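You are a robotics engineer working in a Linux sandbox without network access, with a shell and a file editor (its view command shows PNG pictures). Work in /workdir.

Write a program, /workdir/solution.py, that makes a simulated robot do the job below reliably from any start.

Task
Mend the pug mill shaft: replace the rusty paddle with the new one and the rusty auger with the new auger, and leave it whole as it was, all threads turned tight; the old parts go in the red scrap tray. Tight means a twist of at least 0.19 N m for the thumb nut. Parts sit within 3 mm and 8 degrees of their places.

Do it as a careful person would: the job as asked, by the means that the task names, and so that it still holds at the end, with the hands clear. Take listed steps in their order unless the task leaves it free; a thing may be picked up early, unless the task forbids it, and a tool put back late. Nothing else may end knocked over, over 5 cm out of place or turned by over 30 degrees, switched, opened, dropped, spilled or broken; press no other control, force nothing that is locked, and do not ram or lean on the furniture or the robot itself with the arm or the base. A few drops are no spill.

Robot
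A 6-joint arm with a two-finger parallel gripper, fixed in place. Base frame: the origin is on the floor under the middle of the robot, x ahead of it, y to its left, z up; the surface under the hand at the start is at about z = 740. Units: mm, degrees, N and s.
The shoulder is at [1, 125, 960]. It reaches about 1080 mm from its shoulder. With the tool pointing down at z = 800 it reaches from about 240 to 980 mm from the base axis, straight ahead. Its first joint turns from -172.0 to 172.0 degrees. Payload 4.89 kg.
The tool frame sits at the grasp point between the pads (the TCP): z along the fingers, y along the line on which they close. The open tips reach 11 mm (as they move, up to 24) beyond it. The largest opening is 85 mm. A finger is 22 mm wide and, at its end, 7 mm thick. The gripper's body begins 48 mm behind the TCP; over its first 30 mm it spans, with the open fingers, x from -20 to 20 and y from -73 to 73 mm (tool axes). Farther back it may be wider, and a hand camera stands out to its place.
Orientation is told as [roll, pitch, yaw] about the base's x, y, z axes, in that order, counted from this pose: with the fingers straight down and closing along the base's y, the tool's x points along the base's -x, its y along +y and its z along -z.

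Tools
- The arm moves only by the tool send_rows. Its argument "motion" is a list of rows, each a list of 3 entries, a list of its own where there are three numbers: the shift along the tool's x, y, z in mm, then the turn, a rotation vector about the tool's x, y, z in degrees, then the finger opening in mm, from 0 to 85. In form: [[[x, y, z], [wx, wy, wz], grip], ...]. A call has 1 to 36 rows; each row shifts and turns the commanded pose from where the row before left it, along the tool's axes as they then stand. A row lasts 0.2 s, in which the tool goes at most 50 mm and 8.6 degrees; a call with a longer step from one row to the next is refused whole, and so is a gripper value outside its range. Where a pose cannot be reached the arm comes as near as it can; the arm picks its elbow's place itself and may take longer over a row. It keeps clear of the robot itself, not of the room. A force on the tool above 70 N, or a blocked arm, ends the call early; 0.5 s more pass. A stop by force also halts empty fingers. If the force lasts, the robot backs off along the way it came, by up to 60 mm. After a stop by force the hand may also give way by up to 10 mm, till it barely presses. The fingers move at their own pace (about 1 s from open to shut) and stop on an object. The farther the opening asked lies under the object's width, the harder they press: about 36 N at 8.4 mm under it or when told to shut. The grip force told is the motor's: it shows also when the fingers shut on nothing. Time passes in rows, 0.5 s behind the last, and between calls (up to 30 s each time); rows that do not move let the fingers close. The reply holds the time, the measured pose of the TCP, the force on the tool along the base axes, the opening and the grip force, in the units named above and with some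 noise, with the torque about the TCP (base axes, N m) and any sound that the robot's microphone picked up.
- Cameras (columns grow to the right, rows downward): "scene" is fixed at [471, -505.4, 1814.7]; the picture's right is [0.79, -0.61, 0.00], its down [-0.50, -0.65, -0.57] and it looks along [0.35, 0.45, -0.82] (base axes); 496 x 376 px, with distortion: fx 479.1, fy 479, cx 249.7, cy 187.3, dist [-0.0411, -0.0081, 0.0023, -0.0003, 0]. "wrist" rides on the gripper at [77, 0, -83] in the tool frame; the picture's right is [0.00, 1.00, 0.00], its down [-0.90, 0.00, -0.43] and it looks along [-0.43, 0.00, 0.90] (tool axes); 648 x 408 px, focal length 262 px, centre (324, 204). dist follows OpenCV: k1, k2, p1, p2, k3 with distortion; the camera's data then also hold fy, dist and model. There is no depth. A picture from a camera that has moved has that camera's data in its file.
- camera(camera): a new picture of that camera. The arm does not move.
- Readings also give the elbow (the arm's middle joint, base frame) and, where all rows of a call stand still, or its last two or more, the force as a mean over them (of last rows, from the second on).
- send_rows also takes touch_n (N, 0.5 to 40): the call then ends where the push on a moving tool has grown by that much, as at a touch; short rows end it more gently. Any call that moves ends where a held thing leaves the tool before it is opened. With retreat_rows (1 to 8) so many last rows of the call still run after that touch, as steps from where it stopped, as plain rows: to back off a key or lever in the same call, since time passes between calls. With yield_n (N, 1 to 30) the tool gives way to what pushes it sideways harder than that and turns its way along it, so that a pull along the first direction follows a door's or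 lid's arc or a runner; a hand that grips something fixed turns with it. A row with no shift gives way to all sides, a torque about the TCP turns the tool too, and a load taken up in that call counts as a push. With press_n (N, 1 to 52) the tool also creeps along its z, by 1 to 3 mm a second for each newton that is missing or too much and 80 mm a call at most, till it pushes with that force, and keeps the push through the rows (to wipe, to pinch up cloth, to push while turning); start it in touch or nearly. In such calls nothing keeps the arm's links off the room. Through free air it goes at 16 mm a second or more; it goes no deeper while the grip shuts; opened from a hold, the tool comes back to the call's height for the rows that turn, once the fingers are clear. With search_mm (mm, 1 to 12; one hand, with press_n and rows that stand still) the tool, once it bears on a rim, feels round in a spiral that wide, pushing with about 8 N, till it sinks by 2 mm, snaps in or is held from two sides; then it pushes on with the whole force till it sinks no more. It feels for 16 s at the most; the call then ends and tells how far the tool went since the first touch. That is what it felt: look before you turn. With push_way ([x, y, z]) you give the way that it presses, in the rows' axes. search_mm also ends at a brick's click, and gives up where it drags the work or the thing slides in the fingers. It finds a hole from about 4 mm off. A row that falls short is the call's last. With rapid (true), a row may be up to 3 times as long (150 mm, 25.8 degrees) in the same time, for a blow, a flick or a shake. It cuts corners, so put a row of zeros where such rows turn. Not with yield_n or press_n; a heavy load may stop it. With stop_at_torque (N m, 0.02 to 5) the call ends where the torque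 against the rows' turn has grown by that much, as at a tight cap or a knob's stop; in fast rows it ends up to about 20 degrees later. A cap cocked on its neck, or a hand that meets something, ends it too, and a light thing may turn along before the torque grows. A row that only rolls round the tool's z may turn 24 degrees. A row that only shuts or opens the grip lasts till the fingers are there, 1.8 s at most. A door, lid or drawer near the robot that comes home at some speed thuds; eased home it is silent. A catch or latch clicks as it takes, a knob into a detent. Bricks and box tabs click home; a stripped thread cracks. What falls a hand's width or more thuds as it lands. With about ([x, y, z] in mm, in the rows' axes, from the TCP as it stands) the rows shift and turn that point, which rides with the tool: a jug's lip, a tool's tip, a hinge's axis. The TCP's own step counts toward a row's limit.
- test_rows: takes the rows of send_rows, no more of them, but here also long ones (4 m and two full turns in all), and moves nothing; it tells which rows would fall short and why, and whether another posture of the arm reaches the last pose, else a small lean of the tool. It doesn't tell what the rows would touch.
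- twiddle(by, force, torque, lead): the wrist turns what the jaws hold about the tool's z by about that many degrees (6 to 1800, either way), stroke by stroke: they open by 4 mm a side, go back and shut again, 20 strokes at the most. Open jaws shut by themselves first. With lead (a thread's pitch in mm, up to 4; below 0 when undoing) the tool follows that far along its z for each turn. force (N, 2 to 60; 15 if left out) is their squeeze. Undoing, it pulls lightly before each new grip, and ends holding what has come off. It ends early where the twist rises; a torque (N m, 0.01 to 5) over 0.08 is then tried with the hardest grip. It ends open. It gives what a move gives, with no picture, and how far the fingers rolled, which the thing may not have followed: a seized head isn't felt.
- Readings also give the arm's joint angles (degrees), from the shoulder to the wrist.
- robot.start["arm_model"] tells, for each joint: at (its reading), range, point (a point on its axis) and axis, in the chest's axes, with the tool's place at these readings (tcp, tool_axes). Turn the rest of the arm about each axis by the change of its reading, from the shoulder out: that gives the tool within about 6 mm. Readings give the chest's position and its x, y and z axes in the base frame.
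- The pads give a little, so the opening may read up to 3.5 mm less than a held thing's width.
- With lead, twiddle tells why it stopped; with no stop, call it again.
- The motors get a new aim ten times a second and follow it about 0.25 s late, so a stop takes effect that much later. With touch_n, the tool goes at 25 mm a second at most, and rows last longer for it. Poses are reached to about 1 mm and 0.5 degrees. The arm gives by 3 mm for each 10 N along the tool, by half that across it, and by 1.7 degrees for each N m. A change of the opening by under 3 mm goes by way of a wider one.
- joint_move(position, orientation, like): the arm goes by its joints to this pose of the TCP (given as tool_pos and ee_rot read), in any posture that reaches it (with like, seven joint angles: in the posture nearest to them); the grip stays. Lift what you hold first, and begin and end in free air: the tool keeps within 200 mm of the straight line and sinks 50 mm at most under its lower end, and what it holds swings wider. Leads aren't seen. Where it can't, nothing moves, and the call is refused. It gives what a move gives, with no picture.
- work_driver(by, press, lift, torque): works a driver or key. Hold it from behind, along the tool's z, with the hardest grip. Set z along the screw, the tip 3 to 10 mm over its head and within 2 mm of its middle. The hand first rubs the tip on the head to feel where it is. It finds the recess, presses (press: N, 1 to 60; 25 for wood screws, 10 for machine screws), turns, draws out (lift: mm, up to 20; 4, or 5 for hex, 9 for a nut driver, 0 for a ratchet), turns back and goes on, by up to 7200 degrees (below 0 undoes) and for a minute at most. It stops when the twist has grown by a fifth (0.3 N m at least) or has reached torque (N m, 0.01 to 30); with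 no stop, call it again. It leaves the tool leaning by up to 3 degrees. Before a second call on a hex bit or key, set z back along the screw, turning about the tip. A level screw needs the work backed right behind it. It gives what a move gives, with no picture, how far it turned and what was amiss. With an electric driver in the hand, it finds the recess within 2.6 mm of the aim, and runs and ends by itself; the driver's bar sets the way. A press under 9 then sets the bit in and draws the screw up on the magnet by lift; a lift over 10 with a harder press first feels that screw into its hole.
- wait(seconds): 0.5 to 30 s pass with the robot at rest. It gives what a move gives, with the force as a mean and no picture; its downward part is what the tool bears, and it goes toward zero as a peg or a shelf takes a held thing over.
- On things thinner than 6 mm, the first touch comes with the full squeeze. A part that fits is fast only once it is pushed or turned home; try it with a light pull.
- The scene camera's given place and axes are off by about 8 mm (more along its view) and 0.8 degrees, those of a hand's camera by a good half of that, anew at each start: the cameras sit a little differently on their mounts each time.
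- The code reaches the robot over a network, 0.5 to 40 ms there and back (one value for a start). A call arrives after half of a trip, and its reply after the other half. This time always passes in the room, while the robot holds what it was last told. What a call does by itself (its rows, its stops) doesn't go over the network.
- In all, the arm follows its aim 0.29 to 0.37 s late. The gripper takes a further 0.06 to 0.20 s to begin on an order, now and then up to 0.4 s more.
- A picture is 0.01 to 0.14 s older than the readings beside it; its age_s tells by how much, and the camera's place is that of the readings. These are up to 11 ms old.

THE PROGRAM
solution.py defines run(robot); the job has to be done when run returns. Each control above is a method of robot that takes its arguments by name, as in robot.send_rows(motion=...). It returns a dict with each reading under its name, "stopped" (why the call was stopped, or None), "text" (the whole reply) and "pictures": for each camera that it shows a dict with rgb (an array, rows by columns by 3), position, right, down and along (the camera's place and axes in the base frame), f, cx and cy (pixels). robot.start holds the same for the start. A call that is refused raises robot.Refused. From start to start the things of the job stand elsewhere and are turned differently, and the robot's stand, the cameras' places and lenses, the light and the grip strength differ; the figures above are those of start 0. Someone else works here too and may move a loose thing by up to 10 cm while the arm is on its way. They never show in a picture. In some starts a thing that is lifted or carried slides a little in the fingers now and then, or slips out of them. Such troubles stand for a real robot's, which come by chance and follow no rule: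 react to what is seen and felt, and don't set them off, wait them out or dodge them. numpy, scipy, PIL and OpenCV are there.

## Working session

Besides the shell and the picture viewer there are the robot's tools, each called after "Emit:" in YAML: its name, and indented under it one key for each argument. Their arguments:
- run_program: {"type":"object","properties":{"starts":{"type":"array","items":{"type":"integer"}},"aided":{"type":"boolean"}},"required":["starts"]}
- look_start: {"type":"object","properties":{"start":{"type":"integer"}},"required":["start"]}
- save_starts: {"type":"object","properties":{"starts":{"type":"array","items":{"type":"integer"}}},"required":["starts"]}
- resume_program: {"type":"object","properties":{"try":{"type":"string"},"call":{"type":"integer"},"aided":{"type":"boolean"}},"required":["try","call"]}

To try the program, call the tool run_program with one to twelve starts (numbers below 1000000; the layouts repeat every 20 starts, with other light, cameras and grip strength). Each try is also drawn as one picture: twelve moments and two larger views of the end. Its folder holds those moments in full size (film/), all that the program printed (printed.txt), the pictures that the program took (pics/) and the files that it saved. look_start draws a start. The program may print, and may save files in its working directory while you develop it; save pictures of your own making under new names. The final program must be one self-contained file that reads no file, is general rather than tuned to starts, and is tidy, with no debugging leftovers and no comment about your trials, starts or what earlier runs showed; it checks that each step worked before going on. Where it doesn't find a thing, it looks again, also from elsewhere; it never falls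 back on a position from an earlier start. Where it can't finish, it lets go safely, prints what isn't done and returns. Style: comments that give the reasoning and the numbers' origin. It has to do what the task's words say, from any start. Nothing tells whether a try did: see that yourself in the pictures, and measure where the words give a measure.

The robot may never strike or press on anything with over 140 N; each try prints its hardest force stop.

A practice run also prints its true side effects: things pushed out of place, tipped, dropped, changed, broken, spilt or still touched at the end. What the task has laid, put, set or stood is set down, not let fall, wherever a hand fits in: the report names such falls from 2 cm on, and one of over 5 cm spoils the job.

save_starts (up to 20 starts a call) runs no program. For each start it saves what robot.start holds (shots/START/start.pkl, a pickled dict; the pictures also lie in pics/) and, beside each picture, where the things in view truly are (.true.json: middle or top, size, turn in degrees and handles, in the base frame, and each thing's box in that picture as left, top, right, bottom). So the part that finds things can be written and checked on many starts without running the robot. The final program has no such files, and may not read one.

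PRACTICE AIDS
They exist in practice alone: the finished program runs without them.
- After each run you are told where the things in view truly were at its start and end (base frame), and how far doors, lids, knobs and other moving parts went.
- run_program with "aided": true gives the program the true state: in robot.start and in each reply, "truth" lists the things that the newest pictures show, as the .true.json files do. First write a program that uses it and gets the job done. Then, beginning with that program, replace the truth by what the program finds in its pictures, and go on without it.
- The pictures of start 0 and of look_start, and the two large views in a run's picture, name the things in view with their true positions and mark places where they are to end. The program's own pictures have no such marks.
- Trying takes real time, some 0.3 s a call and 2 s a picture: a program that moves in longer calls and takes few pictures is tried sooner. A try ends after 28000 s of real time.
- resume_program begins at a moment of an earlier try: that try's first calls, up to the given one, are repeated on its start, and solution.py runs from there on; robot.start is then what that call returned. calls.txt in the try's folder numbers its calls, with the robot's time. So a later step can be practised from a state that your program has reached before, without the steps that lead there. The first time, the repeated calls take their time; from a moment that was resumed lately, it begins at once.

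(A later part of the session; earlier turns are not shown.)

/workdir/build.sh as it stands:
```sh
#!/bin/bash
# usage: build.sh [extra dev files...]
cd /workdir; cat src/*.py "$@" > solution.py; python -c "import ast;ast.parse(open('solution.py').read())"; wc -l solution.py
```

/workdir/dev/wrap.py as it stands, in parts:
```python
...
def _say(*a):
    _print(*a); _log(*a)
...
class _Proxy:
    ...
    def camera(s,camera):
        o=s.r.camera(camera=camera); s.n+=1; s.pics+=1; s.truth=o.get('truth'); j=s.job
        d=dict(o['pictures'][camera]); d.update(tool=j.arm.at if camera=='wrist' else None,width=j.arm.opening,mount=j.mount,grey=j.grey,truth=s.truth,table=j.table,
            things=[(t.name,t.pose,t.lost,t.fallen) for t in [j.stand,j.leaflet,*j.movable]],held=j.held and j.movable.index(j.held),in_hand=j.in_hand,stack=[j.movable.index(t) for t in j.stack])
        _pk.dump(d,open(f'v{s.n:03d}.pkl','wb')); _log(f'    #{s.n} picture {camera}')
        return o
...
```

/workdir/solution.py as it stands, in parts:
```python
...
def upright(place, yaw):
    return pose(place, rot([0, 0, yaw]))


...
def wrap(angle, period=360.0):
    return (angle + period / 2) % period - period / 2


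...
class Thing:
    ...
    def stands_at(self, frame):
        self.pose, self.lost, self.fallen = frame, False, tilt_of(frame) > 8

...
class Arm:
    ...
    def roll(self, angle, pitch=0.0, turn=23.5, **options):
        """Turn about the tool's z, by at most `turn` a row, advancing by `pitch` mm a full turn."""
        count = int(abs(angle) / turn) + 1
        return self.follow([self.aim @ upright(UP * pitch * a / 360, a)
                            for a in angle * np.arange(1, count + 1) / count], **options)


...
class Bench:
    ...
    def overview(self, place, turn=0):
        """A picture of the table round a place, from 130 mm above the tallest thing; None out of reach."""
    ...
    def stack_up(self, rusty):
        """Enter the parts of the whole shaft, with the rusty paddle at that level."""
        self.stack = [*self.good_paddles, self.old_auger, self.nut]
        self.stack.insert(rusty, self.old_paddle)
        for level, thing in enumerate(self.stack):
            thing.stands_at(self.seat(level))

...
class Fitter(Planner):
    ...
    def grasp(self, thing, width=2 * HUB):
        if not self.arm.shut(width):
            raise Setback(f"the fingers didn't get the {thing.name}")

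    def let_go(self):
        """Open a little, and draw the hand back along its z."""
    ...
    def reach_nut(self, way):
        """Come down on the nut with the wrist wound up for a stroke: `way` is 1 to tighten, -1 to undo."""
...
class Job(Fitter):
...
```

Emit:
run_program:
  starts: [500,501,502,503,504,505,506,507,508,509]

```text
start 500: the program ran to its end; ended at 579 s after 309 calls; force stops 0; side effects: none; picture: runs/034_start500/film.png
truly, at the start (base frame, mm): paddle middle [800.0, 100.0, 794.0], turned -90.0 degrees; paddle middle [800.0, 100.0, 822.0], turned 0.0 degrees; paddle middle [683.0, -99.0, 754.0], turned 152.0 degrees; paddle middle [800.0, 100.0, 878.0], turned 0.0 degrees; auger middle [915.0, -47.0, 767.0], turned -73.0 degrees; thumb nut middle [800.0, 100.0, 955.0], turned -90.0 degrees; rusty paddle middle [800.0, 100.0, 850.0], turned -90.0 degrees; rusty auger middle [800.0, 100.0, 919.0], turned -90.0 degrees; red scrap tray top [800.0, 410.0, 744.0], turned -90.0 degrees
truly, at the end (base frame, mm): paddle middle [800.0, 100.0, 794.0], turned -90.0 degrees; paddle middle [800.0, 100.0, 822.0], turned 0.0 degrees; paddle middle [800.0, 100.0, 850.0], turned -90.0 degrees; paddle middle [801.0, 99.0, 878.0], turned 0.0 degrees; auger middle [800.0, 99.0, 919.0], turned -91.0 degrees; thumb nut middle [800.0, 100.0, 955.0], turned -108.0 degrees; rusty paddle middle [792.0, 360.0, 758.0], turned 165.0 degrees; rusty auger middle [833.0, 441.0, 771.0], turned -150.0 degrees; red scrap tray top [800.0, 410.0, 744.0], turned -90.0 degrees
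The thumb nut is tightened to 0.29 N m.
The shaft is mended, and the old parts are in the scrap tray.

start 501: the program ran to its end; ended at 564 s after 298 calls; force stops 0; side effects: none; picture: runs/034_start501/film.png
truly, at the start (base frame, mm): paddle middle [389.0, 672.0, 794.0], turned -45.0 degrees; paddle middle [389.0, 672.0, 822.0], turned 45.0 degrees; paddle middle [342.0, 537.0, 754.0], turned -45.0 degrees; paddle middle [389.0, 672.0, 878.0], turned 45.0 degrees; auger middle [641.0, 445.0, 767.0], turned -60.0 degrees; thumb nut middle [389.0, 672.0, 955.0], turned -45.0 degrees; rusty paddle middle [389.0, 672.0, 850.0], turned -45.0 degrees; rusty auger middle [389.0, 672.0, 919.0], turned -45.0 degrees; red scrap tray top [170.0, 891.0, 744.0], turned -45.0 degrees
truly, at the end (base frame, mm): paddle middle [389.0, 672.0, 794.0], turned -45.0 degrees; paddle middle [389.0, 672.0, 822.0], turned 45.0 degrees; paddle middle [389.0, 672.0, 850.0], turned -46.0 degrees; paddle middle [389.0, 672.0, 878.0], turned 45.0 degrees; auger middle [389.0, 672.0, 919.0], turned -45.0 degrees; thumb nut middle [389.0, 672.0, 955.0], turned -13.0 degrees; rusty paddle middle [135.0, 927.0, 758.0], turned -120.0 degrees; rusty auger middle [216.0, 888.0, 771.0], turned -106.0 degrees; red scrap tray top [170.0, 891.0, 744.0], turned -45.0 degrees
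Setback: the thumb nut slipped out of the fingers.
The thumb nut is tightened to 0.29 N m.
The shaft is mended, and the old parts are in the scrap tray.

start 502: the program ran to its end; ended at 595 s after 300 calls; force stops 0; side effects: none; picture: runs/034_start502/film.png
truly, at the start (base frame, mm): paddle middle [400.0, 650.0, 794.0], turned 0.0 degrees; paddle middle [400.0, 650.0, 822.0], turned 90.0 degrees; paddle middle [602.0, 451.0, 754.0], turned -12.0 degrees; paddle middle [400.0, 650.0, 878.0], turned 90.0 degrees; auger middle [628.0, 702.0, 767.0], turned 140.0 degrees; thumb nut middle [400.0, 650.0, 955.0], turned 0.0 degrees; rusty paddle middle [400.0, 650.0, 850.0], turned 0.0 degrees; rusty auger middle [400.0, 650.0, 919.0], turned 0.0 degrees; red scrap tray top [90.0, 650.0, 744.0], turned 0.0 degrees; scrap tray middle [90.0, 650.0, 755.0], turned 0.0 degrees
truly, at the end (base frame, mm): paddle middle [400.0, 650.0, 794.0], turned 0.0 degrees; paddle middle [400.0, 650.0, 822.0], turned 90.0 degrees; paddle middle [400.0, 650.0, 850.0], turned 0.0 degrees; paddle middle [400.0, 650.0, 878.0], turned 90.0 degrees; auger middle [400.0, 650.0, 919.0], turned 180.0 degrees; thumb nut middle [400.0, 650.0, 955.0], turned -22.0 degrees; rusty paddle middle [106.0, 604.0, 758.0], turned -165.0 degrees; rusty auger middle [60.0, 680.0, 771.0], turned 91.0 degrees; red scrap tray top [90.0, 650.0, 744.0], turned 0.0 degrees
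The thumb nut is tightened to 0.33 N m.
The shaft is mended, and the old parts are in the scrap tray.

start 503: the program ran to its end; ended at 580 s after 307 calls; force stops 0; side effects: none; picture: runs/034_start503/film.png
truly, at the start (base frame, mm): paddle middle [389.0, 743.0, 794.0], turned -45.0 degrees; paddle middle [389.0, 743.0, 822.0], turned 45.0 degrees; paddle middle [582.0, 702.0, 754.0], turned -37.0 degrees; paddle middle [389.0, 743.0, 878.0], turned 45.0 degrees; auger middle [509.0, 628.0, 767.0], turned 132.0 degrees; thumb nut middle [389.0, 743.0, 955.0], turned -45.0 degrees; rusty paddle middle [389.0, 743.0, 850.0], turned -45.0 degrees; rusty auger middle [389.0, 743.0, 919.0], turned -45.0 degrees; red scrap tray top [170.0, 962.0, 744.0], turned -45.0 degrees
truly, at the end (base frame, mm): paddle middle [389.0, 743.0, 794.0], turned -45.0 degrees; paddle middle [389.0, 743.0, 822.0], turned 45.0 degrees; paddle middle [389.0, 743.0, 850.0], turned -45.0 degrees; paddle middle [389.0, 743.0, 878.0], turned 45.0 degrees; auger middle [389.0, 743.0, 919.0], turned 135.0 degrees; thumb nut middle [389.0, 743.0, 955.0], turned -58.0 degrees; rusty paddle middle [140.0, 1000.0, 758.0], turned -120.0 degrees; rusty auger middle [218.0, 962.0, 771.0], turned -106.0 degrees; red scrap tray top [170.0, 962.0, 744.0], turned -45.0 degrees
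The thumb nut is tightened to 0.32 N m.
The shaft is mended, and the old parts are in the scrap tray.

start 504: the program ran to its end; ended at 654 s after 323 calls; force stops 0; side effects: none; picture: runs/034_start504/film.png
truly, at the start (base frame, mm): paddle middle [800.0, 50.0, 794.0], turned -90.0 degrees; paddle middle [800.0, 50.0, 822.0], turned 0.0 degrees; paddle middle [758.0, -203.0, 754.0], turned 53.0 degrees; paddle middle [800.0, 50.0, 878.0], turned 0.0 degrees; auger middle [892.0, -127.0, 767.0], turned -34.0 degrees; thumb nut middle [800.0, 50.0, 955.0], turned -90.0 degrees; rusty paddle middle [800.0, 50.0, 850.0], turned -90.0 degrees; rusty auger middle [800.0, 50.0, 919.0], turned -90.0 degrees; red scrap tray top [800.0, 360.0, 744.0], turned -90.0 degrees
truly, at the end (base frame, mm): paddle middle [800.0, 50.0, 794.0], turned -90.0 degrees; paddle middle [800.0, 50.0, 822.0], turned 0.0 degrees; paddle middle [800.0, 50.0, 850.0], turned 90.0 degrees; paddle middle [800.0, 50.0, 878.0], turned 0.0 degrees; auger middle [800.0, 50.0, 919.0], turned 90.0 degrees; thumb nut middle [800.0, 50.0, 955.0], turned -123.0 degrees; rusty paddle middle [789.0, 311.0, 758.0], turned 165.0 degrees; rusty auger middle [830.0, 390.0, 771.0], turned -148.0 degrees; red scrap tray top [800.0, 360.0, 744.0], turned -90.0 degrees
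Setback: the rusty auger slipped out of the fingers.
Setback: the rusty paddle slipped out of the fingers.
The thumb nut is tightened to 0.29 N m.
The shaft is mended, and the old parts are in the scrap tray.

start 505: the program ran to its end; ended at 578 s after 301 calls; force stops 0; side effects: none; picture: runs/034_start505/film.png
truly, at the start (base frame, mm): paddle middle [601.0, -530.0, 794.0], turned -135.0 degrees; paddle middle [601.0, -530.0, 822.0], turned -45.0 degrees; paddle middle [394.0, -430.0, 754.0], turned -27.0 degrees; paddle middle [601.0, -530.0, 878.0], turned -45.0 degrees; auger middle [503.0, -711.0, 767.0], turned 128.0 degrees; thumb nut middle [601.0, -530.0, 955.0], turned -135.0 degrees; rusty paddle middle [601.0, -530.0, 850.0], turned -135.0 degrees; rusty auger middle [601.0, -530.0, 919.0], turned -135.0 degrees; red scrap tray top [820.0, -311.0, 744.0], turned -135.0 degrees
truly, at the end (base frame, mm): paddle middle [601.0, -530.0, 794.0], turned -135.0 degrees; paddle middle [601.0, -530.0, 822.0], turned -45.0 degrees; paddle middle [600.0, -530.0, 850.0], turned 45.0 degrees; paddle middle [601.0, -531.0, 878.0], turned -45.0 degrees; auger middle [601.0, -530.0, 919.0], turned -135.0 degrees; thumb nut middle [601.0, -530.0, 955.0], turned -166.0 degrees; rusty paddle middle [778.0, -338.0, 758.0], turned 120.0 degrees; rusty auger middle [863.0, -311.0, 771.0], turned 165.0 degrees; red scrap tray top [820.0, -311.0, 744.0], turned -135.0 degrees
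The thumb nut is tightened to 0.30 N m.
The shaft is mended, and the old parts are in the scrap tray.

start 506: the program ran to its end; ended at 604 s after 309 calls; force stops 0; side effects: none; picture: runs/034_start506/film.png
truly, at the start (base frame, mm): paddle middle [700.0, 450.0, 794.0], turned -90.0 degrees; paddle middle [700.0, 450.0, 822.0], turned 0.0 degrees; paddle middle [773.0, 271.0, 754.0], turned -130.0 degrees; paddle middle [700.0, 450.0, 878.0], turned 0.0 degrees; auger middle [931.0, 478.0, 767.0], turned -176.0 degrees; thumb nut middle [700.0, 450.0, 955.0], turned -90.0 degrees; rusty paddle middle [700.0, 450.0, 850.0], turned -90.0 degrees; rusty auger middle [700.0, 450.0, 919.0], turned -90.0 degrees; red scrap tray top [700.0, 760.0, 744.0], turned -90.0 degrees
truly, at the end (base frame, mm): paddle middle [700.0, 450.0, 794.0], turned -90.0 degrees; paddle middle [700.0, 450.0, 822.0], turned 0.0 degrees; paddle middle [700.0, 450.0, 850.0], turned -92.0 degrees; paddle middle [700.0, 450.0, 878.0], turned 0.0 degrees; auger middle [700.0, 450.0, 919.0], turned 89.0 degrees; thumb nut middle [700.0, 450.0, 955.0], turned -107.0 degrees; rusty paddle middle [687.0, 810.0, 758.0], turned -166.0 degrees; rusty auger middle [731.0, 728.0, 771.0], turned -150.0 degrees; red scrap tray top [700.0, 760.0, 744.0], turned -90.0 degrees
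The thumb nut is tightened to 0.31 N m.
The shaft is mended, and the old parts are in the scrap tray.

start 507: the program ran to its end; ended at 611 s after 316 calls; force stops 0; side effects: none; picture: runs/034_start507/film.png
truly, at the start (base frame, mm): paddle middle [700.0, -50.0, 794.0], turned -90.0 degrees; paddle middle [700.0, -50.0, 822.0], turned 0.0 degrees; paddle middle [944.0, 12.0, 754.0], turned 88.0 degrees; paddle middle [700.0, -50.0, 878.0], turned 0.0 degrees; auger middle [796.0, -338.0, 767.0], turned -134.0 degrees; thumb nut middle [700.0, -50.0, 955.0], turned -90.0 degrees; rusty paddle middle [700.0, -50.0, 850.0], turned -90.0 degrees; rusty auger middle [700.0, -50.0, 919.0], turned -90.0 degrees; red scrap tray top [700.0, 260.0, 744.0], turned -90.0 degrees
truly, at the end (base frame, mm): paddle middle [700.0, -50.0, 794.0], turned -90.0 degrees; paddle middle [700.0, -50.0, 822.0], turned 0.0 degrees; paddle middle [700.0, -50.0, 850.0], turned 90.0 degrees; paddle middle [700.0, -50.0, 878.0], turned 0.0 degrees; auger middle [700.0, -50.0, 919.0], turned -90.0 degrees; thumb nut middle [700.0, -50.0, 955.0], turned -106.0 degrees; rusty paddle middle [734.0, 275.0, 758.0], turned 120.0 degrees; rusty auger middle [663.0, 226.0, 771.0], turned 30.0 degrees
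The thumb nut is tightened to 0.68 N m.
The shaft is mended, and the old parts are in the scrap tray.

start 508: the program ran to its end; ended at 591 s after 316 calls; force stops 0; side effects: none; picture: runs/034_start508/film.png
truly, at the start (base frame, mm): paddle middle [247.0, -813.0, 794.0], turned -135.0 degrees; paddle middle [247.0, -813.0, 822.0], turned -45.0 degrees; paddle middle [66.0, -860.0, 754.0], turned -106.0 degrees; paddle middle [247.0, -813.0, 878.0], turned -45.0 degrees; auger middle [404.0, -893.0, 767.0], turned -127.0 degrees; thumb nut middle [247.0, -813.0, 955.0], turned -135.0 degrees; rusty paddle middle [247.0, -813.0, 850.0], turned -135.0 degrees; rusty auger middle [247.0, -813.0, 919.0], turned -135.0 degrees; red scrap tray top [467.0, -594.0, 744.0], turned -135.0 degrees
truly, at the end (base frame, mm): paddle middle [247.0, -813.0, 794.0], turned -135.0 degrees; paddle middle [247.0, -813.0, 822.0], turned -45.0 degrees; paddle middle [247.0, -813.0, 850.0], turned -132.0 degrees; paddle middle [247.0, -814.0, 878.0], turned -45.0 degrees; auger middle [247.0, -813.0, 919.0], turned -135.0 degrees; thumb nut middle [247.0, -813.0, 955.0], turned -117.0 degrees; rusty paddle middle [423.0, -619.0, 758.0], turned -60.0 degrees; rusty auger middle [508.0, -594.0, 771.0], turned -45.0 degrees; red scrap tray top [467.0, -594.0, 744.0], turned -135.0 degrees
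The thumb nut is tightened to 0.31 N m.
The shaft is mended, and the old parts are in the scrap tray.

start 509: the program ran to its end; ended at 602 s after 313 calls; force stops 0; side effects: none; picture: runs/034_start509/film.png
truly, at the start (base frame, mm): paddle middle [601.0, -530.0, 794.0], turned -135.0 degrees; paddle middle [601.0, -530.0, 822.0], turned -45.0 degrees; paddle middle [276.0, -679.0, 754.0], turned -76.0 degrees; paddle middle [601.0, -530.0, 878.0], turned -45.0 degrees; auger middle [472.0, -770.0, 767.0], turned -89.0 degrees; thumb nut middle [601.0, -530.0, 955.0], turned -135.0 degrees; rusty paddle middle [601.0, -530.0, 850.0], turned -135.0 degrees; rusty auger middle [601.0, -530.0, 919.0], turned -135.0 degrees; red scrap tray top [820.0, -311.0, 744.0], turned -135.0 degrees
truly, at the end (base frame, mm): paddle middle [601.0, -530.0, 794.0], turned -135.0 degrees; paddle middle [601.0, -530.0, 822.0], turned -45.0 degrees; paddle middle [601.0, -530.0, 850.0], turned 45.0 degrees; paddle middle [601.0, -531.0, 878.0], turned -45.0 degrees; auger middle [601.0, -530.0, 919.0], turned 45.0 degrees; thumb nut middle [601.0, -530.0, 955.0], turned -151.0 degrees; rusty paddle middle [865.0, -284.0, 758.0], turned -30.0 degrees; rusty auger middle [818.0, -360.0, 771.0], turned 166.0 degrees; red scrap tray top [820.0, -311.0, 744.0], turned -135.0 degrees
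The thumb nut is tightened to 0.32 N m.
The shaft is mended, and the old parts are in the scrap tray.
```

View /workdir/runs/034_start507/film.png

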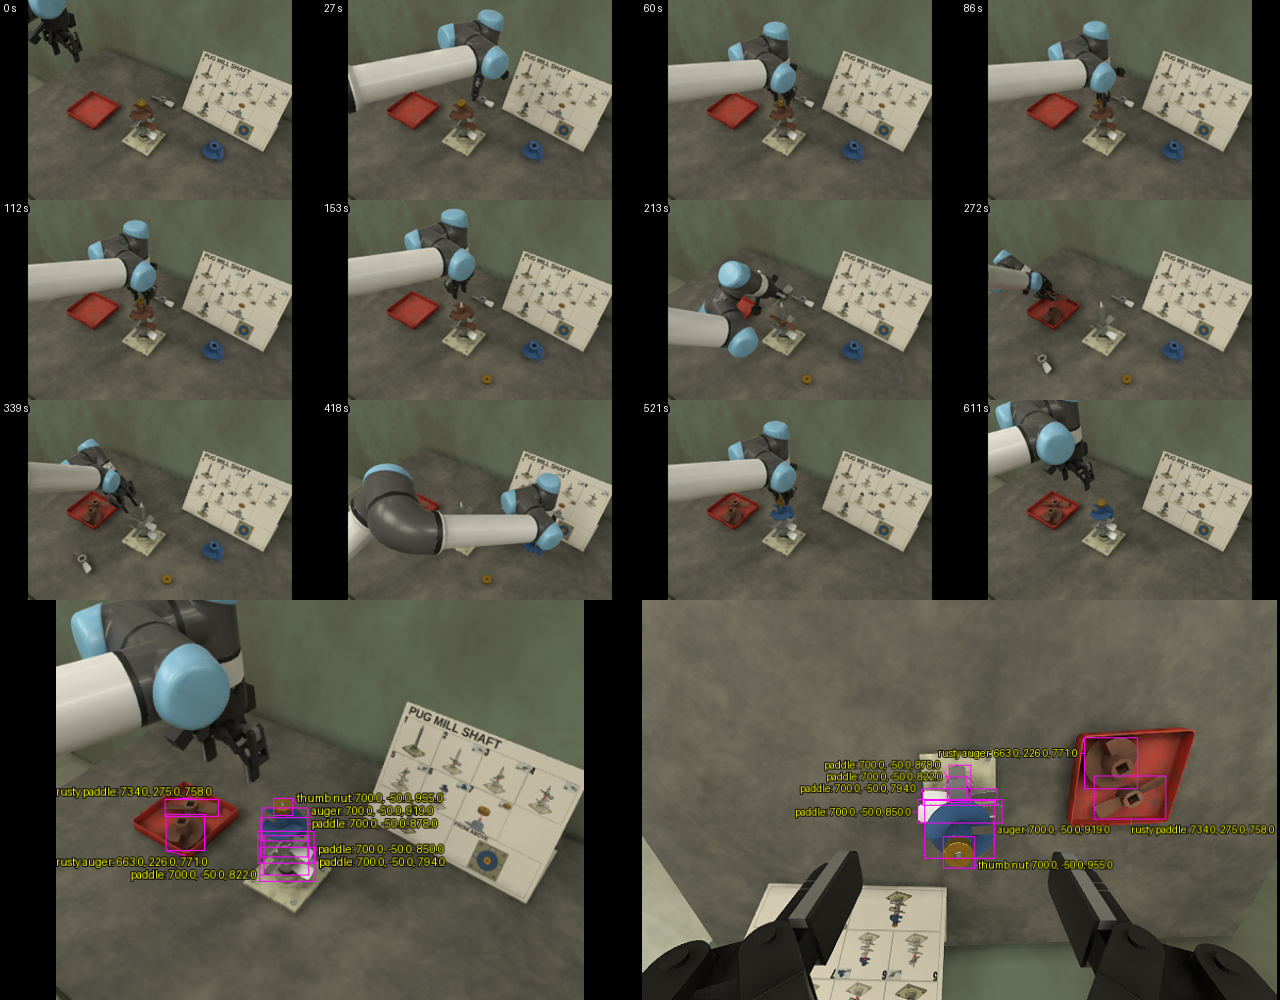

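```bash
cd /workdir; cp solution.py dev/good_034.py; awk '$1>=280 {printf "%s:%s%s ", $1,$2,($4=="camera"?"C":"")}' runs/034_start507/calls.txt
cat > dev/probe2.py <<'E'

def _probe(j):
    arm=j.arm
    j.stand.stands_at(upright([700,-50,740],90)); j.stack_up(2)
    def yaw():
        j.robot.camera(camera='wrist')
        return [t for t in j.robot.truth if t['name']=='thumb nut'][0]['yaw']
    j.reach_nut(0.5); y0=yaw(); j.grasp(j.nut); out=[]
    for k in range(14):
        arm.roll(-1.5); t=-arm.moment@arm.at[:3,2]; out.append(f'{t:.2f}/{wrap(yaw()-y0):.0f}')
    _say('PROBE off:',*out)
    j.let_go(); j.overview(np.array([700,260,740.]))
Job.work=_probe
E
./build.sh dev/wrap.py dev/probe2.py
```

```text
280:542.2 281:545.7 282:547.1 283:550.6 284:551.9 285:555.4 286:556.6 287:560.1 288:562.2 289:565.7 290:567.2 291:572.5 292:573.4 293:574.3 294:575.1 295:577.3 296:578.5 297:579.8 298:583.3 299:584.2 300:584.2C 301:590.6 302:591.5 303:591.5C 304:593.4 305:598.1 306:599.0 307:599.0C 308:601.5 309:602.4 310:602.4C 311:604.7 312:605.5 313:605.6C 314:610.0 315:610.9 316:610.9C 2151 solution.py
```

Emit:
resume_program:
  try: "034_start507"
  call: 316
  aided: true

```text
start 507: the program ran to its end; ended at 645 s after 42 calls; force stops 0; side effects: none; picture: runs/035_start507/film.png
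truly, at the start (base frame, mm): paddle middle [700.0, -50.0, 794.0], turned -90.0 degrees; paddle middle [700.0, -50.0, 822.0], turned 0.0 degrees; paddle middle [944.0, 12.0, 754.0], turned 88.0 degrees; paddle middle [700.0, -50.0, 878.0], turned 0.0 degrees; auger middle [796.0, -338.0, 767.0], turned -134.0 degrees; thumb nut middle [700.0, -50.0, 955.0], turned -90.0 degrees; rusty paddle middle [700.0, -50.0, 850.0], turned -90.0 degrees; rusty auger middle [700.0, -50.0, 919.0], turned -90.0 degrees; red scrap tray top [700.0, 260.0, 744.0], turned -90.0 degrees
truly, at the end (base frame, mm): paddle middle [700.0, -50.0, 794.0], turned -90.0 degrees; paddle middle [700.0, -50.0, 822.0], turned 0.0 degrees; paddle middle [700.0, -50.0, 850.0], turned 90.0 degrees; paddle middle [700.0, -50.0, 878.0], turned 0.0 degrees; auger middle [700.0, -50.0, 919.0], turned -90.0 degrees; thumb nut middle [700.0, -50.0, 955.0], turned -85.0 degrees; rusty paddle middle [734.0, 275.0, 758.0], turned 120.0 degrees; rusty auger middle [663.0, 226.0, 771.0], turned 30.0 degrees; red scrap tray top [700.0, 260.0, 744.0], turned -90.0 degrees; scrap tray middle [700.0, 260.0, 755.0], turned -90.0 degrees
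PROBE off: -0.33/1 -0.36/3 -0.34/4 -0.38/5 -0.31/7 -0.32/8 -0.28/10 -0.30/11 -0.30/13 -0.20/15 -0.04/16 -0.04/18 -0.03/20 -0.02/21
The shaft is mended, and the old parts are in the scrap tray.
end t 644.7 calls 42 pics 16 cpu 1
```

```bash
cd /workdir; ./build.sh; cmp solution.py dev/good_034.py && echo restored; md5sum solution.py
```

```text
2052 solution.py
restored
650b489a4f3d3398f722a05cc63f9a68  solution.py
```

```bash
cd /workdir && cmp solution.py dev/good_034.py && md5sum solution.py && wc -l solution.py && ls
```

```text
650b489a4f3d3398f722a05cc63f9a68  solution.py
2052 solution.py
build.sh
dev
dump.py
pics
runs
shots
solution.py
src
start0
```

Emit:
run_program:
  starts: [510,511,512,513,514,515,516,517,518,519]
  aided: false

```text
start 510: the program ran to its end; ended at 634 s after 321 calls; force stops 0; side effects: none; picture: runs/036_start510/film.png
truly, at the start (base frame, mm): paddle middle [601.0, -460.0, 794.0], turned -135.0 degrees; paddle middle [601.0, -460.0, 822.0], turned -45.0 degrees; paddle middle [352.0, -512.0, 754.0], turned 89.0 degrees; paddle middle [601.0, -460.0, 878.0], turned -45.0 degrees; auger middle [562.0, -674.0, 767.0], turned -57.0 degrees; thumb nut middle [601.0, -460.0, 955.0], turned -135.0 degrees; rusty paddle middle [601.0, -460.0, 850.0], turned -135.0 degrees; rusty auger middle [601.0, -460.0, 919.0], turned -135.0 degrees; red scrap tray top [820.0, -240.0, 744.0], turned -135.0 degrees
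truly, at the end (base frame, mm): paddle middle [601.0, -460.0, 794.0], turned -135.0 degrees; paddle middle [601.0, -460.0, 822.0], turned -45.0 degrees; paddle middle [601.0, -459.0, 850.0], turned -135.0 degrees; paddle middle [601.0, -460.0, 878.0], turned -45.0 degrees; auger middle [601.0, -460.0, 919.0], turned 45.0 degrees; thumb nut middle [601.0, -460.0, 955.0], turned -151.0 degrees; rusty paddle middle [786.0, -225.0, 758.0], turned -135.0 degrees; rusty auger middle [865.0, -242.0, 771.0], turned 165.0 degrees; red scrap tray top [820.0, -240.0, 744.0], turned -135.0 degrees
Setback: the thumb nut slipped out of the fingers.
The thumb nut is tightened to 0.35 N m.
The shaft is mended, and the old parts are in the scrap tray.

start 511: the program ran to its end; ended at 591 s after 299 calls; force stops 0; side effects: none; picture: runs/036_start511/film.png
truly, at the start (base frame, mm): paddle middle [350.0, -700.0, 794.0], turned -180.0 degrees; paddle middle [350.0, -700.0, 822.0], turned -90.0 degrees; paddle middle [170.0, -525.0, 754.0], turned -162.0 degrees; paddle middle [350.0, -700.0, 878.0], turned -90.0 degrees; auger middle [35.0, -800.0, 767.0], turned 35.0 degrees; thumb nut middle [350.0, -700.0, 955.0], turned -180.0 degrees; rusty paddle middle [350.0, -700.0, 850.0], turned -180.0 degrees; rusty auger middle [350.0, -700.0, 919.0], turned -180.0 degrees; red scrap tray top [660.0, -700.0, 744.0], turned -180.0 degrees
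truly, at the end (base frame, mm): paddle middle [350.0, -700.0, 794.0], turned 180.0 degrees; paddle middle [350.0, -700.0, 822.0], turned -90.0 degrees; paddle middle [351.0, -700.0, 850.0], turned 0.0 degrees; paddle middle [350.0, -699.0, 878.0], turned -90.0 degrees; auger middle [350.0, -699.0, 919.0], turned 180.0 degrees; thumb nut middle [350.0, -700.0, 955.0], turned 174.0 degrees; rusty paddle middle [709.0, -702.0, 758.0], turned 105.0 degrees; rusty auger middle [625.0, -732.0, 771.0], turned 120.0 degrees; red scrap tray top [660.0, -700.0, 744.0], turned -180.0 degrees
The thumb nut is tightened to 0.34 N m.
The shaft is mended, and the old parts are in the scrap tray.

start 512: the program ran to its end; ended at 596 s after 311 calls; force stops 0; side effects: none; picture: runs/036_start512/film.png
truly, at the start (base frame, mm): paddle middle [742.0, 248.0, 794.0], turned -45.0 degrees; paddle middle [742.0, 248.0, 822.0], turned 45.0 degrees; paddle middle [702.0, 56.0, 754.0], turned -24.0 degrees; paddle middle [742.0, 248.0, 878.0], turned 45.0 degrees; auger middle [928.0, 215.0, 767.0], turned -35.0 degrees; thumb nut middle [742.0, 248.0, 955.0], turned -45.0 degrees; rusty paddle middle [742.0, 248.0, 850.0], turned -45.0 degrees; rusty auger middle [742.0, 248.0, 919.0], turned -45.0 degrees; red scrap tray top [523.0, 467.0, 744.0], turned -45.0 degrees
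truly, at the end (base frame, mm): paddle middle [743.0, 248.0, 794.0], turned -45.0 degrees; paddle middle [743.0, 248.0, 822.0], turned 45.0 degrees; paddle middle [743.0, 248.0, 850.0], turned 136.0 degrees; paddle middle [743.0, 248.0, 878.0], turned 44.0 degrees; auger middle [743.0, 248.0, 919.0], turned -45.0 degrees; thumb nut middle [742.0, 248.0, 955.0], turned -28.0 degrees; rusty paddle middle [550.0, 424.0, 758.0], turned 29.0 degrees; rusty auger middle [525.0, 511.0, 771.0], turned 45.0 degrees; red scrap tray top [523.0, 467.0, 744.0], turned -45.0 degrees
Setback: the new paddle has moved.
The thumb nut is tightened to 0.31 N m.
The shaft is mended, and the old parts are in the scrap tray.

start 513: the program ran to its end; ended at 594 s after 311 calls; force stops 0; side effects: none; picture: runs/036_start513/film.png
truly, at the start (base frame, mm): paddle middle [650.0, 400.0, 794.0], turned -90.0 degrees; paddle middle [650.0, 400.0, 822.0], turned 0.0 degrees; paddle middle [608.0, 183.0, 754.0], turned -22.0 degrees; paddle middle [650.0, 400.0, 878.0], turned 0.0 degrees; auger middle [777.0, 243.0, 767.0], turned -85.0 degrees; thumb nut middle [650.0, 400.0, 955.0], turned -90.0 degrees; rusty paddle middle [650.0, 400.0, 850.0], turned -90.0 degrees; rusty auger middle [650.0, 400.0, 919.0], turned -90.0 degrees; red scrap tray top [650.0, 710.0, 744.0], turned -90.0 degrees
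truly, at the end (base frame, mm): paddle middle [650.0, 400.0, 794.0], turned -90.0 degrees; paddle middle [650.0, 400.0, 822.0], turned 0.0 degrees; paddle middle [650.0, 400.0, 850.0], turned 90.0 degrees; paddle middle [651.0, 400.0, 878.0], turned 0.0 degrees; auger middle [650.0, 399.0, 919.0], turned -91.0 degrees; thumb nut middle [650.0, 400.0, 955.0], turned -113.0 degrees; rusty paddle middle [651.0, 758.0, 758.0], turned -165.0 degrees; rusty auger middle [683.0, 675.0, 771.0], turned -150.0 degrees; red scrap tray top [650.0, 710.0, 744.0], turned -90.0 degrees
The thumb nut is tightened to 0.29 N m.
The shaft is mended, and the old parts are in the scrap tray.

start 514: the program ran to its end; ended at 596 s after 327 calls; force stops 0; side effects: none; picture: runs/036_start514/film.png
truly, at the start (base frame, mm): paddle middle [350.0, 800.0, 794.0], turned 0.0 degrees; paddle middle [350.0, 800.0, 822.0], turned 90.0 degrees; paddle middle [622.0, 797.0, 754.0], turned -140.0 degrees; paddle middle [350.0, 800.0, 878.0], turned 90.0 degrees; auger middle [347.0, 640.0, 767.0], turned -107.0 degrees; thumb nut middle [350.0, 800.0, 955.0], turned 0.0 degrees; rusty paddle middle [350.0, 800.0, 850.0], turned 0.0 degrees; rusty auger middle [350.0, 800.0, 919.0], turned 0.0 degrees; red scrap tray top [40.0, 800.0, 744.0], turned 0.0 degrees
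truly, at the end (base frame, mm): paddle middle [350.0, 800.0, 794.0], turned 0.0 degrees; paddle middle [350.0, 800.0, 822.0], turned 90.0 degrees; paddle middle [350.0, 800.0, 850.0], turned 180.0 degrees; paddle middle [350.0, 800.0, 878.0], turned 90.0 degrees; auger middle [350.0, 800.0, 919.0], turned -180.0 degrees; thumb nut middle [350.0, 800.0, 955.0], turned 10.0 degrees; rusty paddle middle [88.0, 800.0, 758.0], turned 75.0 degrees; rusty auger middle [8.0, 829.0, 771.0], turned 91.0 degrees; red scrap tray top [40.0, 800.0, 744.0], turned 0.0 degrees
Setback: the good paddle slipped out of the fingers.
The thumb nut is tightened to 0.32 N m.
The shaft is mended, and the old parts are in the scrap tray.

start 515: the program ran to its end; ended at 601 s after 304 calls; force stops 0; side effects: none; picture: runs/036_start515/film.png
truly, at the start (base frame, mm): paddle middle [813.0, 318.0, 794.0], turned -45.0 degrees; paddle middle [813.0, 318.0, 822.0], turned 45.0 degrees; paddle middle [872.0, 19.0, 754.0], turned -42.0 degrees; paddle middle [813.0, 318.0, 878.0], turned 45.0 degrees; auger middle [759.0, 123.0, 767.0], turned -175.0 degrees; thumb nut middle [813.0, 318.0, 955.0], turned -45.0 degrees; rusty paddle middle [813.0, 318.0, 850.0], turned -45.0 degrees; rusty auger middle [813.0, 318.0, 919.0], turned -45.0 degrees; red scrap tray top [594.0, 538.0, 744.0], turned -45.0 degrees
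truly, at the end (base frame, mm): paddle middle [813.0, 318.0, 794.0], turned -45.0 degrees; paddle middle [813.0, 318.0, 822.0], turned 45.0 degrees; paddle middle [813.0, 318.0, 850.0], turned -45.0 degrees; paddle middle [813.0, 319.0, 878.0], turned 44.0 degrees; auger middle [813.0, 319.0, 919.0], turned 136.0 degrees; thumb nut middle [813.0, 318.0, 955.0], turned -39.0 degrees; rusty paddle middle [621.0, 495.0, 758.0], turned 30.0 degrees; rusty auger middle [596.0, 581.0, 771.0], turned 45.0 degrees; red scrap tray top [594.0, 538.0, 744.0], turned -45.0 degrees
The thumb nut is tightened to 0.29 N m.
The shaft is mended, and the old parts are in the scrap tray.

start 516: the program ran to its end; ended at 590 s after 312 calls; force stops 0; side effects: none; picture: runs/036_start516/film.png
truly, at the start (base frame, mm): paddle middle [495.0, 636.0, 794.0], turned -45.0 degrees; paddle middle [495.0, 636.0, 822.0], turned 45.0 degrees; paddle middle [355.0, 481.0, 754.0], turned 158.0 degrees; paddle middle [495.0, 636.0, 878.0], turned 45.0 degrees; auger middle [560.0, 330.0, 767.0], turned -23.0 degrees; thumb nut middle [495.0, 636.0, 955.0], turned -45.0 degrees; rusty paddle middle [495.0, 636.0, 850.0], turned -45.0 degrees; rusty auger middle [495.0, 636.0, 919.0], turned -45.0 degrees; red scrap tray top [276.0, 856.0, 744.0], turned -45.0 degrees
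truly, at the end (base frame, mm): paddle middle [495.0, 637.0, 794.0], turned -45.0 degrees; paddle middle [495.0, 637.0, 822.0], turned 45.0 degrees; paddle middle [495.0, 637.0, 850.0], turned -45.0 degrees; paddle middle [495.0, 637.0, 878.0], turned 45.0 degrees; auger middle [495.0, 636.0, 919.0], turned 135.0 degrees; thumb nut middle [495.0, 636.0, 955.0], turned -68.0 degrees; rusty paddle middle [240.0, 889.0, 758.0], turned -120.0 degrees; rusty auger middle [322.0, 856.0, 771.0], turned -105.0 degrees; red scrap tray top [276.0, 856.0, 744.0], turned -45.0 degrees
The thumb nut is tightened to 0.29 N m.
The shaft is mended, and the old parts are in the scrap tray.

start 517: the program ran to its end; ended at 638 s after 331 calls; force stops 0; side effects: none; picture: runs/036_start517/film.png
truly, at the start (base frame, mm): paddle middle [460.0, 672.0, 794.0], turned -45.0 degrees; paddle middle [460.0, 672.0, 822.0], turned 45.0 degrees; paddle middle [439.0, 455.0, 754.0], turned 168.0 degrees; paddle middle [460.0, 672.0, 878.0], turned 45.0 degrees; auger middle [654.0, 574.0, 767.0], turned -17.0 degrees; thumb nut middle [460.0, 672.0, 955.0], turned -45.0 degrees; rusty paddle middle [460.0, 672.0, 850.0], turned -45.0 degrees; rusty auger middle [460.0, 672.0, 919.0], turned -45.0 degrees; red scrap tray top [240.0, 891.0, 744.0], turned -45.0 degrees
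truly, at the end (base frame, mm): paddle middle [460.0, 672.0, 794.0], turned -45.0 degrees; paddle middle [460.0, 672.0, 822.0], turned 45.0 degrees; paddle middle [459.0, 672.0, 850.0], turned -45.0 degrees; paddle middle [459.0, 672.0, 878.0], turned 45.0 degrees; auger middle [460.0, 672.0, 919.0], turned 135.0 degrees; thumb nut middle [460.0, 672.0, 955.0], turned -65.0 degrees; rusty paddle middle [268.0, 850.0, 758.0], turned -151.0 degrees; rusty auger middle [241.0, 937.0, 771.0], turned -104.0 degrees; red scrap tray top [240.0, 891.0, 744.0], turned -45.0 degrees
Setback: the thumb nut slipped out of the fingers.
The thumb nut is tightened to 0.29 N m.
The shaft is mended, and the old parts are in the scrap tray.

start 518: the program ran to its end; ended at 580 s after 298 calls; force stops 0; side effects: none; picture: runs/036_start518/film.png
truly, at the start (base frame, mm): paddle middle [650.0, 200.0, 794.0], turned -90.0 degrees; paddle middle [650.0, 200.0, 822.0], turned 0.0 degrees; paddle middle [740.0, -121.0, 754.0], turned -150.0 degrees; paddle middle [650.0, 200.0, 878.0], turned 0.0 degrees; auger middle [734.0, 22.0, 767.0], turned -62.0 degrees; thumb nut middle [650.0, 200.0, 955.0], turned -90.0 degrees; rusty paddle middle [650.0, 200.0, 850.0], turned -90.0 degrees; rusty auger middle [650.0, 200.0, 919.0], turned -90.0 degrees; red scrap tray top [650.0, 510.0, 744.0], turned -90.0 degrees
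truly, at the end (base frame, mm): paddle middle [650.0, 200.0, 794.0], turned -90.0 degrees; paddle middle [650.0, 200.0, 822.0], turned 0.0 degrees; paddle middle [650.0, 200.0, 850.0], turned -90.0 degrees; paddle middle [650.0, 200.0, 878.0], turned -1.0 degrees; auger middle [650.0, 200.0, 919.0], turned 90.0 degrees; thumb nut middle [650.0, 200.0, 955.0], turned -94.0 degrees; rusty paddle middle [634.0, 546.0, 758.0], turned -150.0 degrees; rusty auger middle [682.0, 474.0, 771.0], turned -151.0 degrees; red scrap tray top [650.0, 510.0, 744.0], turned -90.0 degrees
The thumb nut is tightened to 0.29 N m.
The shaft is mended, and the old parts are in the scrap tray.

start 519: the program ran to its end; ended at 694 s after 360 calls; force stops 0; side effects: none; picture: runs/036_start519/film.png
truly, at the start (base frame, mm): paddle middle [650.0, 100.0, 794.0], turned -90.0 degrees; paddle middle [650.0, 100.0, 822.0], turned 0.0 degrees; paddle middle [868.0, 109.0, 754.0], turned 36.0 degrees; paddle middle [650.0, 100.0, 878.0], turned 0.0 degrees; auger middle [653.0, -110.0, 767.0], turned -171.0 degrees; thumb nut middle [650.0, 100.0, 955.0], turned -90.0 degrees; rusty paddle middle [650.0, 100.0, 850.0], turned -90.0 degrees; rusty auger middle [650.0, 100.0, 919.0], turned -90.0 degrees; red scrap tray top [650.0, 410.0, 744.0], turned -90.0 degrees
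truly, at the end (base frame, mm): paddle middle [650.0, 100.0, 794.0], turned -90.0 degrees; paddle middle [650.0, 100.0, 822.0], turned 0.0 degrees; paddle middle [651.0, 100.0, 850.0], turned 90.0 degrees; paddle middle [650.0, 99.0, 878.0], turned 0.0 degrees; auger middle [650.0, 99.0, 919.0], turned -89.0 degrees; thumb nut middle [650.0, 100.0, 955.0], turned -75.0 degrees; rusty paddle middle [645.0, 359.0, 758.0], turned 165.0 degrees; rusty auger middle [682.0, 439.0, 771.0], turned -150.0 degrees; red scrap tray top [650.0, 410.0, 744.0], turned -90.0 degrees
Setback: the thumb nut slipped out of the fingers.
Setback: the thumb nut slipped out of the fingers.
Setback: the thumb nut slipped out of the fingers.
The thumb nut is tightened to 0.32 N m.
The shaft is mended, and the old parts are in the scrap tray.
```

View /workdir/runs/036_start519/film.png

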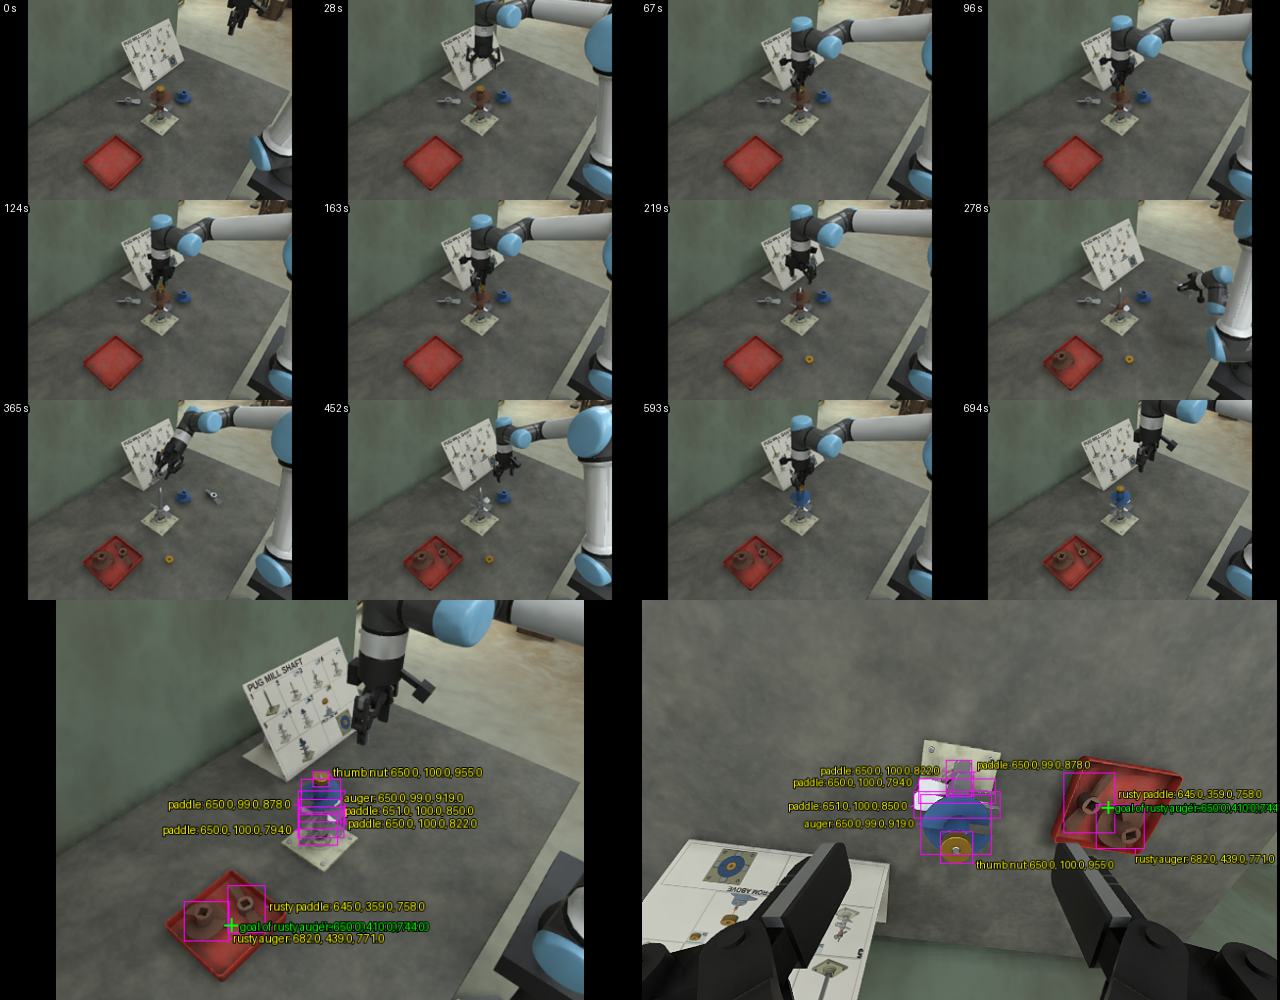

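View /workdir/runs/036_start514/film.png

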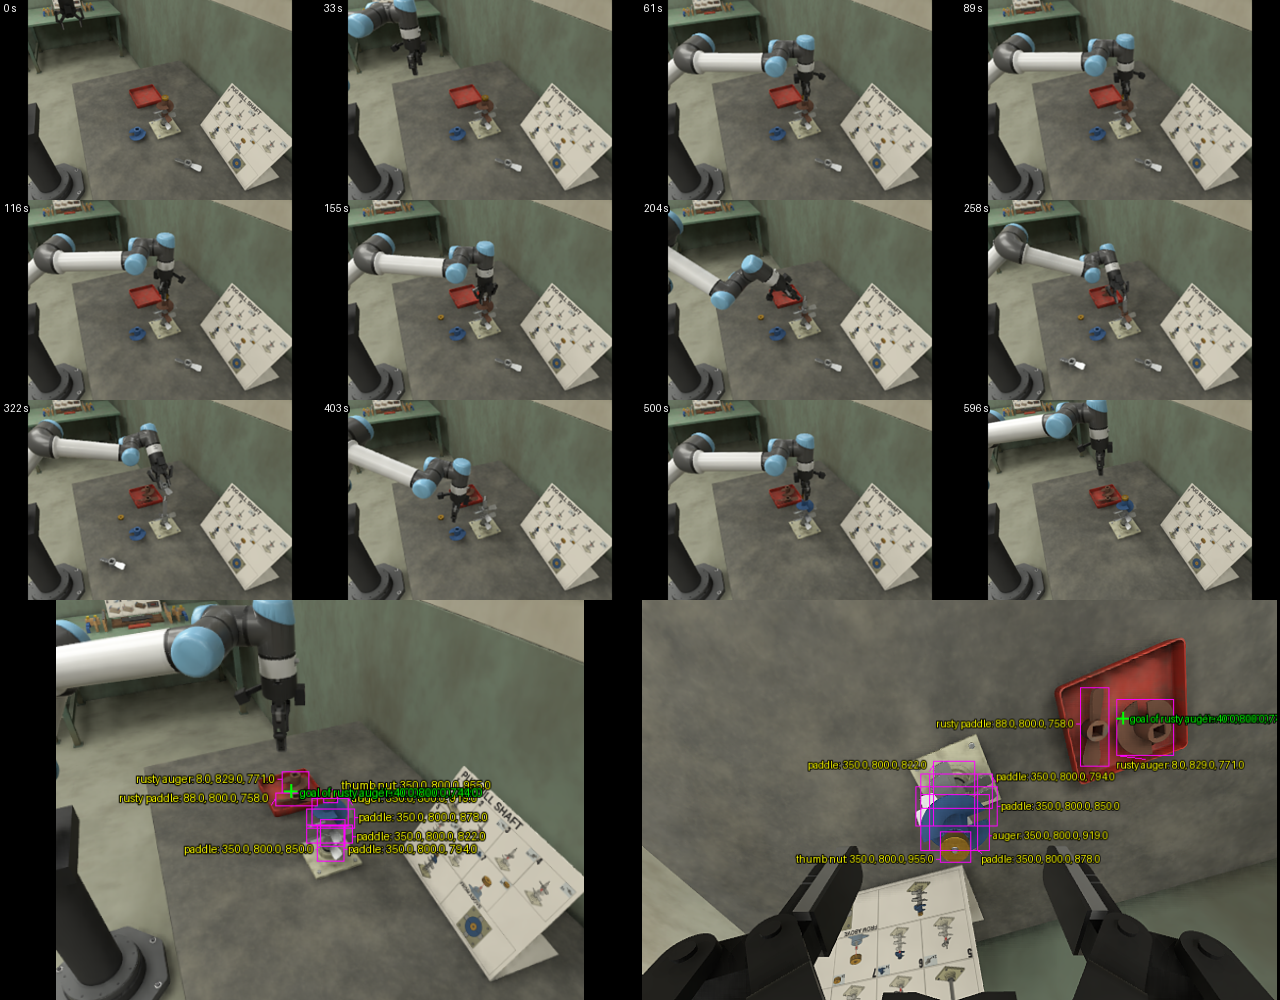

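```bash
cd /workdir && for d in runs/034_start5* runs/036_start5*; do echo "== $d"; cat $d/printed.txt; done; cmp solution.py dev/good_034.py && echo same; grep -nE "open\(|truth|pickle|imwrite|\.save\(" solution.py | head
```

```text
== runs/034_start500
The thumb nut is tightened to 0.29 N m.
The shaft is mended, and the old parts are in the scrap tray.
== runs/034_start501
Setback: the thumb nut slipped out of the fingers.
The thumb nut is tightened to 0.29 N m.
The shaft is mended, and the old parts are in the scrap tray.
== runs/034_start502
The thumb nut is tightened to 0.33 N m.
The shaft is mended, and the old parts are in the scrap tray.
== runs/034_start503
The thumb nut is tightened to 0.32 N m.
The shaft is mended, and the old parts are in the scrap tray.
== runs/034_start504
Setback: the rusty auger slipped out of the fingers.
Setback: the rusty paddle slipped out of the fingers.
The thumb nut is tightened to 0.29 N m.
The shaft is mended, and the old parts are in the scrap tray.
== runs/034_start505
The thumb nut is tightened to 0.30 N m.
The shaft is mended, and the old parts are in the scrap tray.
== runs/034_start506
The thumb nut is tightened to 0.31 N m.
The shaft is mended, and the old parts are in the scrap tray.
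== runs/034_start507
The thumb nut is tightened to 0.68 N m.
The shaft is mended, and the old parts are in the scrap tray.
== runs/034_start508
The thumb nut is tightened to 0.31 N m.
The shaft is mended, and the old parts are in the scrap tray.
== runs/034_start509
The thumb nut is tightened to 0.32 N m.
The shaft is mended, and the old parts are in the scrap tray.
== runs/036_start510
Setback: the thumb nut slipped out of the fingers.
The thumb nut is tightened to 0.35 N m.
The shaft is mended, and the old parts are in the scrap tray.
== runs/036_start511
The thumb nut is tightened to 0.34 N m.
The shaft is mended, and the old parts are in the scrap tray.
== runs/036_start512
Setback: the new paddle has moved.
The thumb nut is tightened to 0.31 N m.
The shaft is mended, and the old parts are in the scrap tray.
== runs/036_start513
The thumb nut is tightened to 0.29 N m.
The shaft is mended, and the old parts are in the scrap tray.
== runs/036_start514
Setback: the good paddle slipped out of the fingers.
The thumb nut is tightened to 0.32 N m.
The shaft is mended, and the old parts are in the scrap tray.
== runs/036_start515
The thumb nut is tightened to 0.29 N m.
The shaft is mended, and the old parts are in the scrap tray.
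== runs/036_start516
The thumb nut is tightened to 0.29 N m.
The shaft is mended, and the old parts are in the scrap tray.
== runs/036_start517
Setback: the thumb nut slipped out of the fingers.
The thumb nut is tightened to 0.29 N m.
The shaft is mended, and the old parts are in the scrap tray.
== runs/036_start518
The thumb nut is tightened to 0.29 N m.
The shaft is mended, and the old parts are in the scrap tray.
== runs/036_start519
Setback: the thumb nut slipped out of the fingers.
Setback: the thumb nut slipped out of the fingers.
Setback: the thumb nut slipped out of the fingers.
The thumb nut is tightened to 0.32 N m.
The shaft is mended, and the old parts are in the scrap tray.
same
963:    def open(self, opening):
1254:        self.arm.open(85.0)
1381:            self.arm.open(85.0)
1661:        arm.open(grip_width(thing.kind, grip) + TAKE_GAP)
1676:        arm.open(max(arm.asked, (arm.held_width or 2 * HUB) + LEAVE_GAP))
1864:        self.arm.open(2 * HUB + 10)
```

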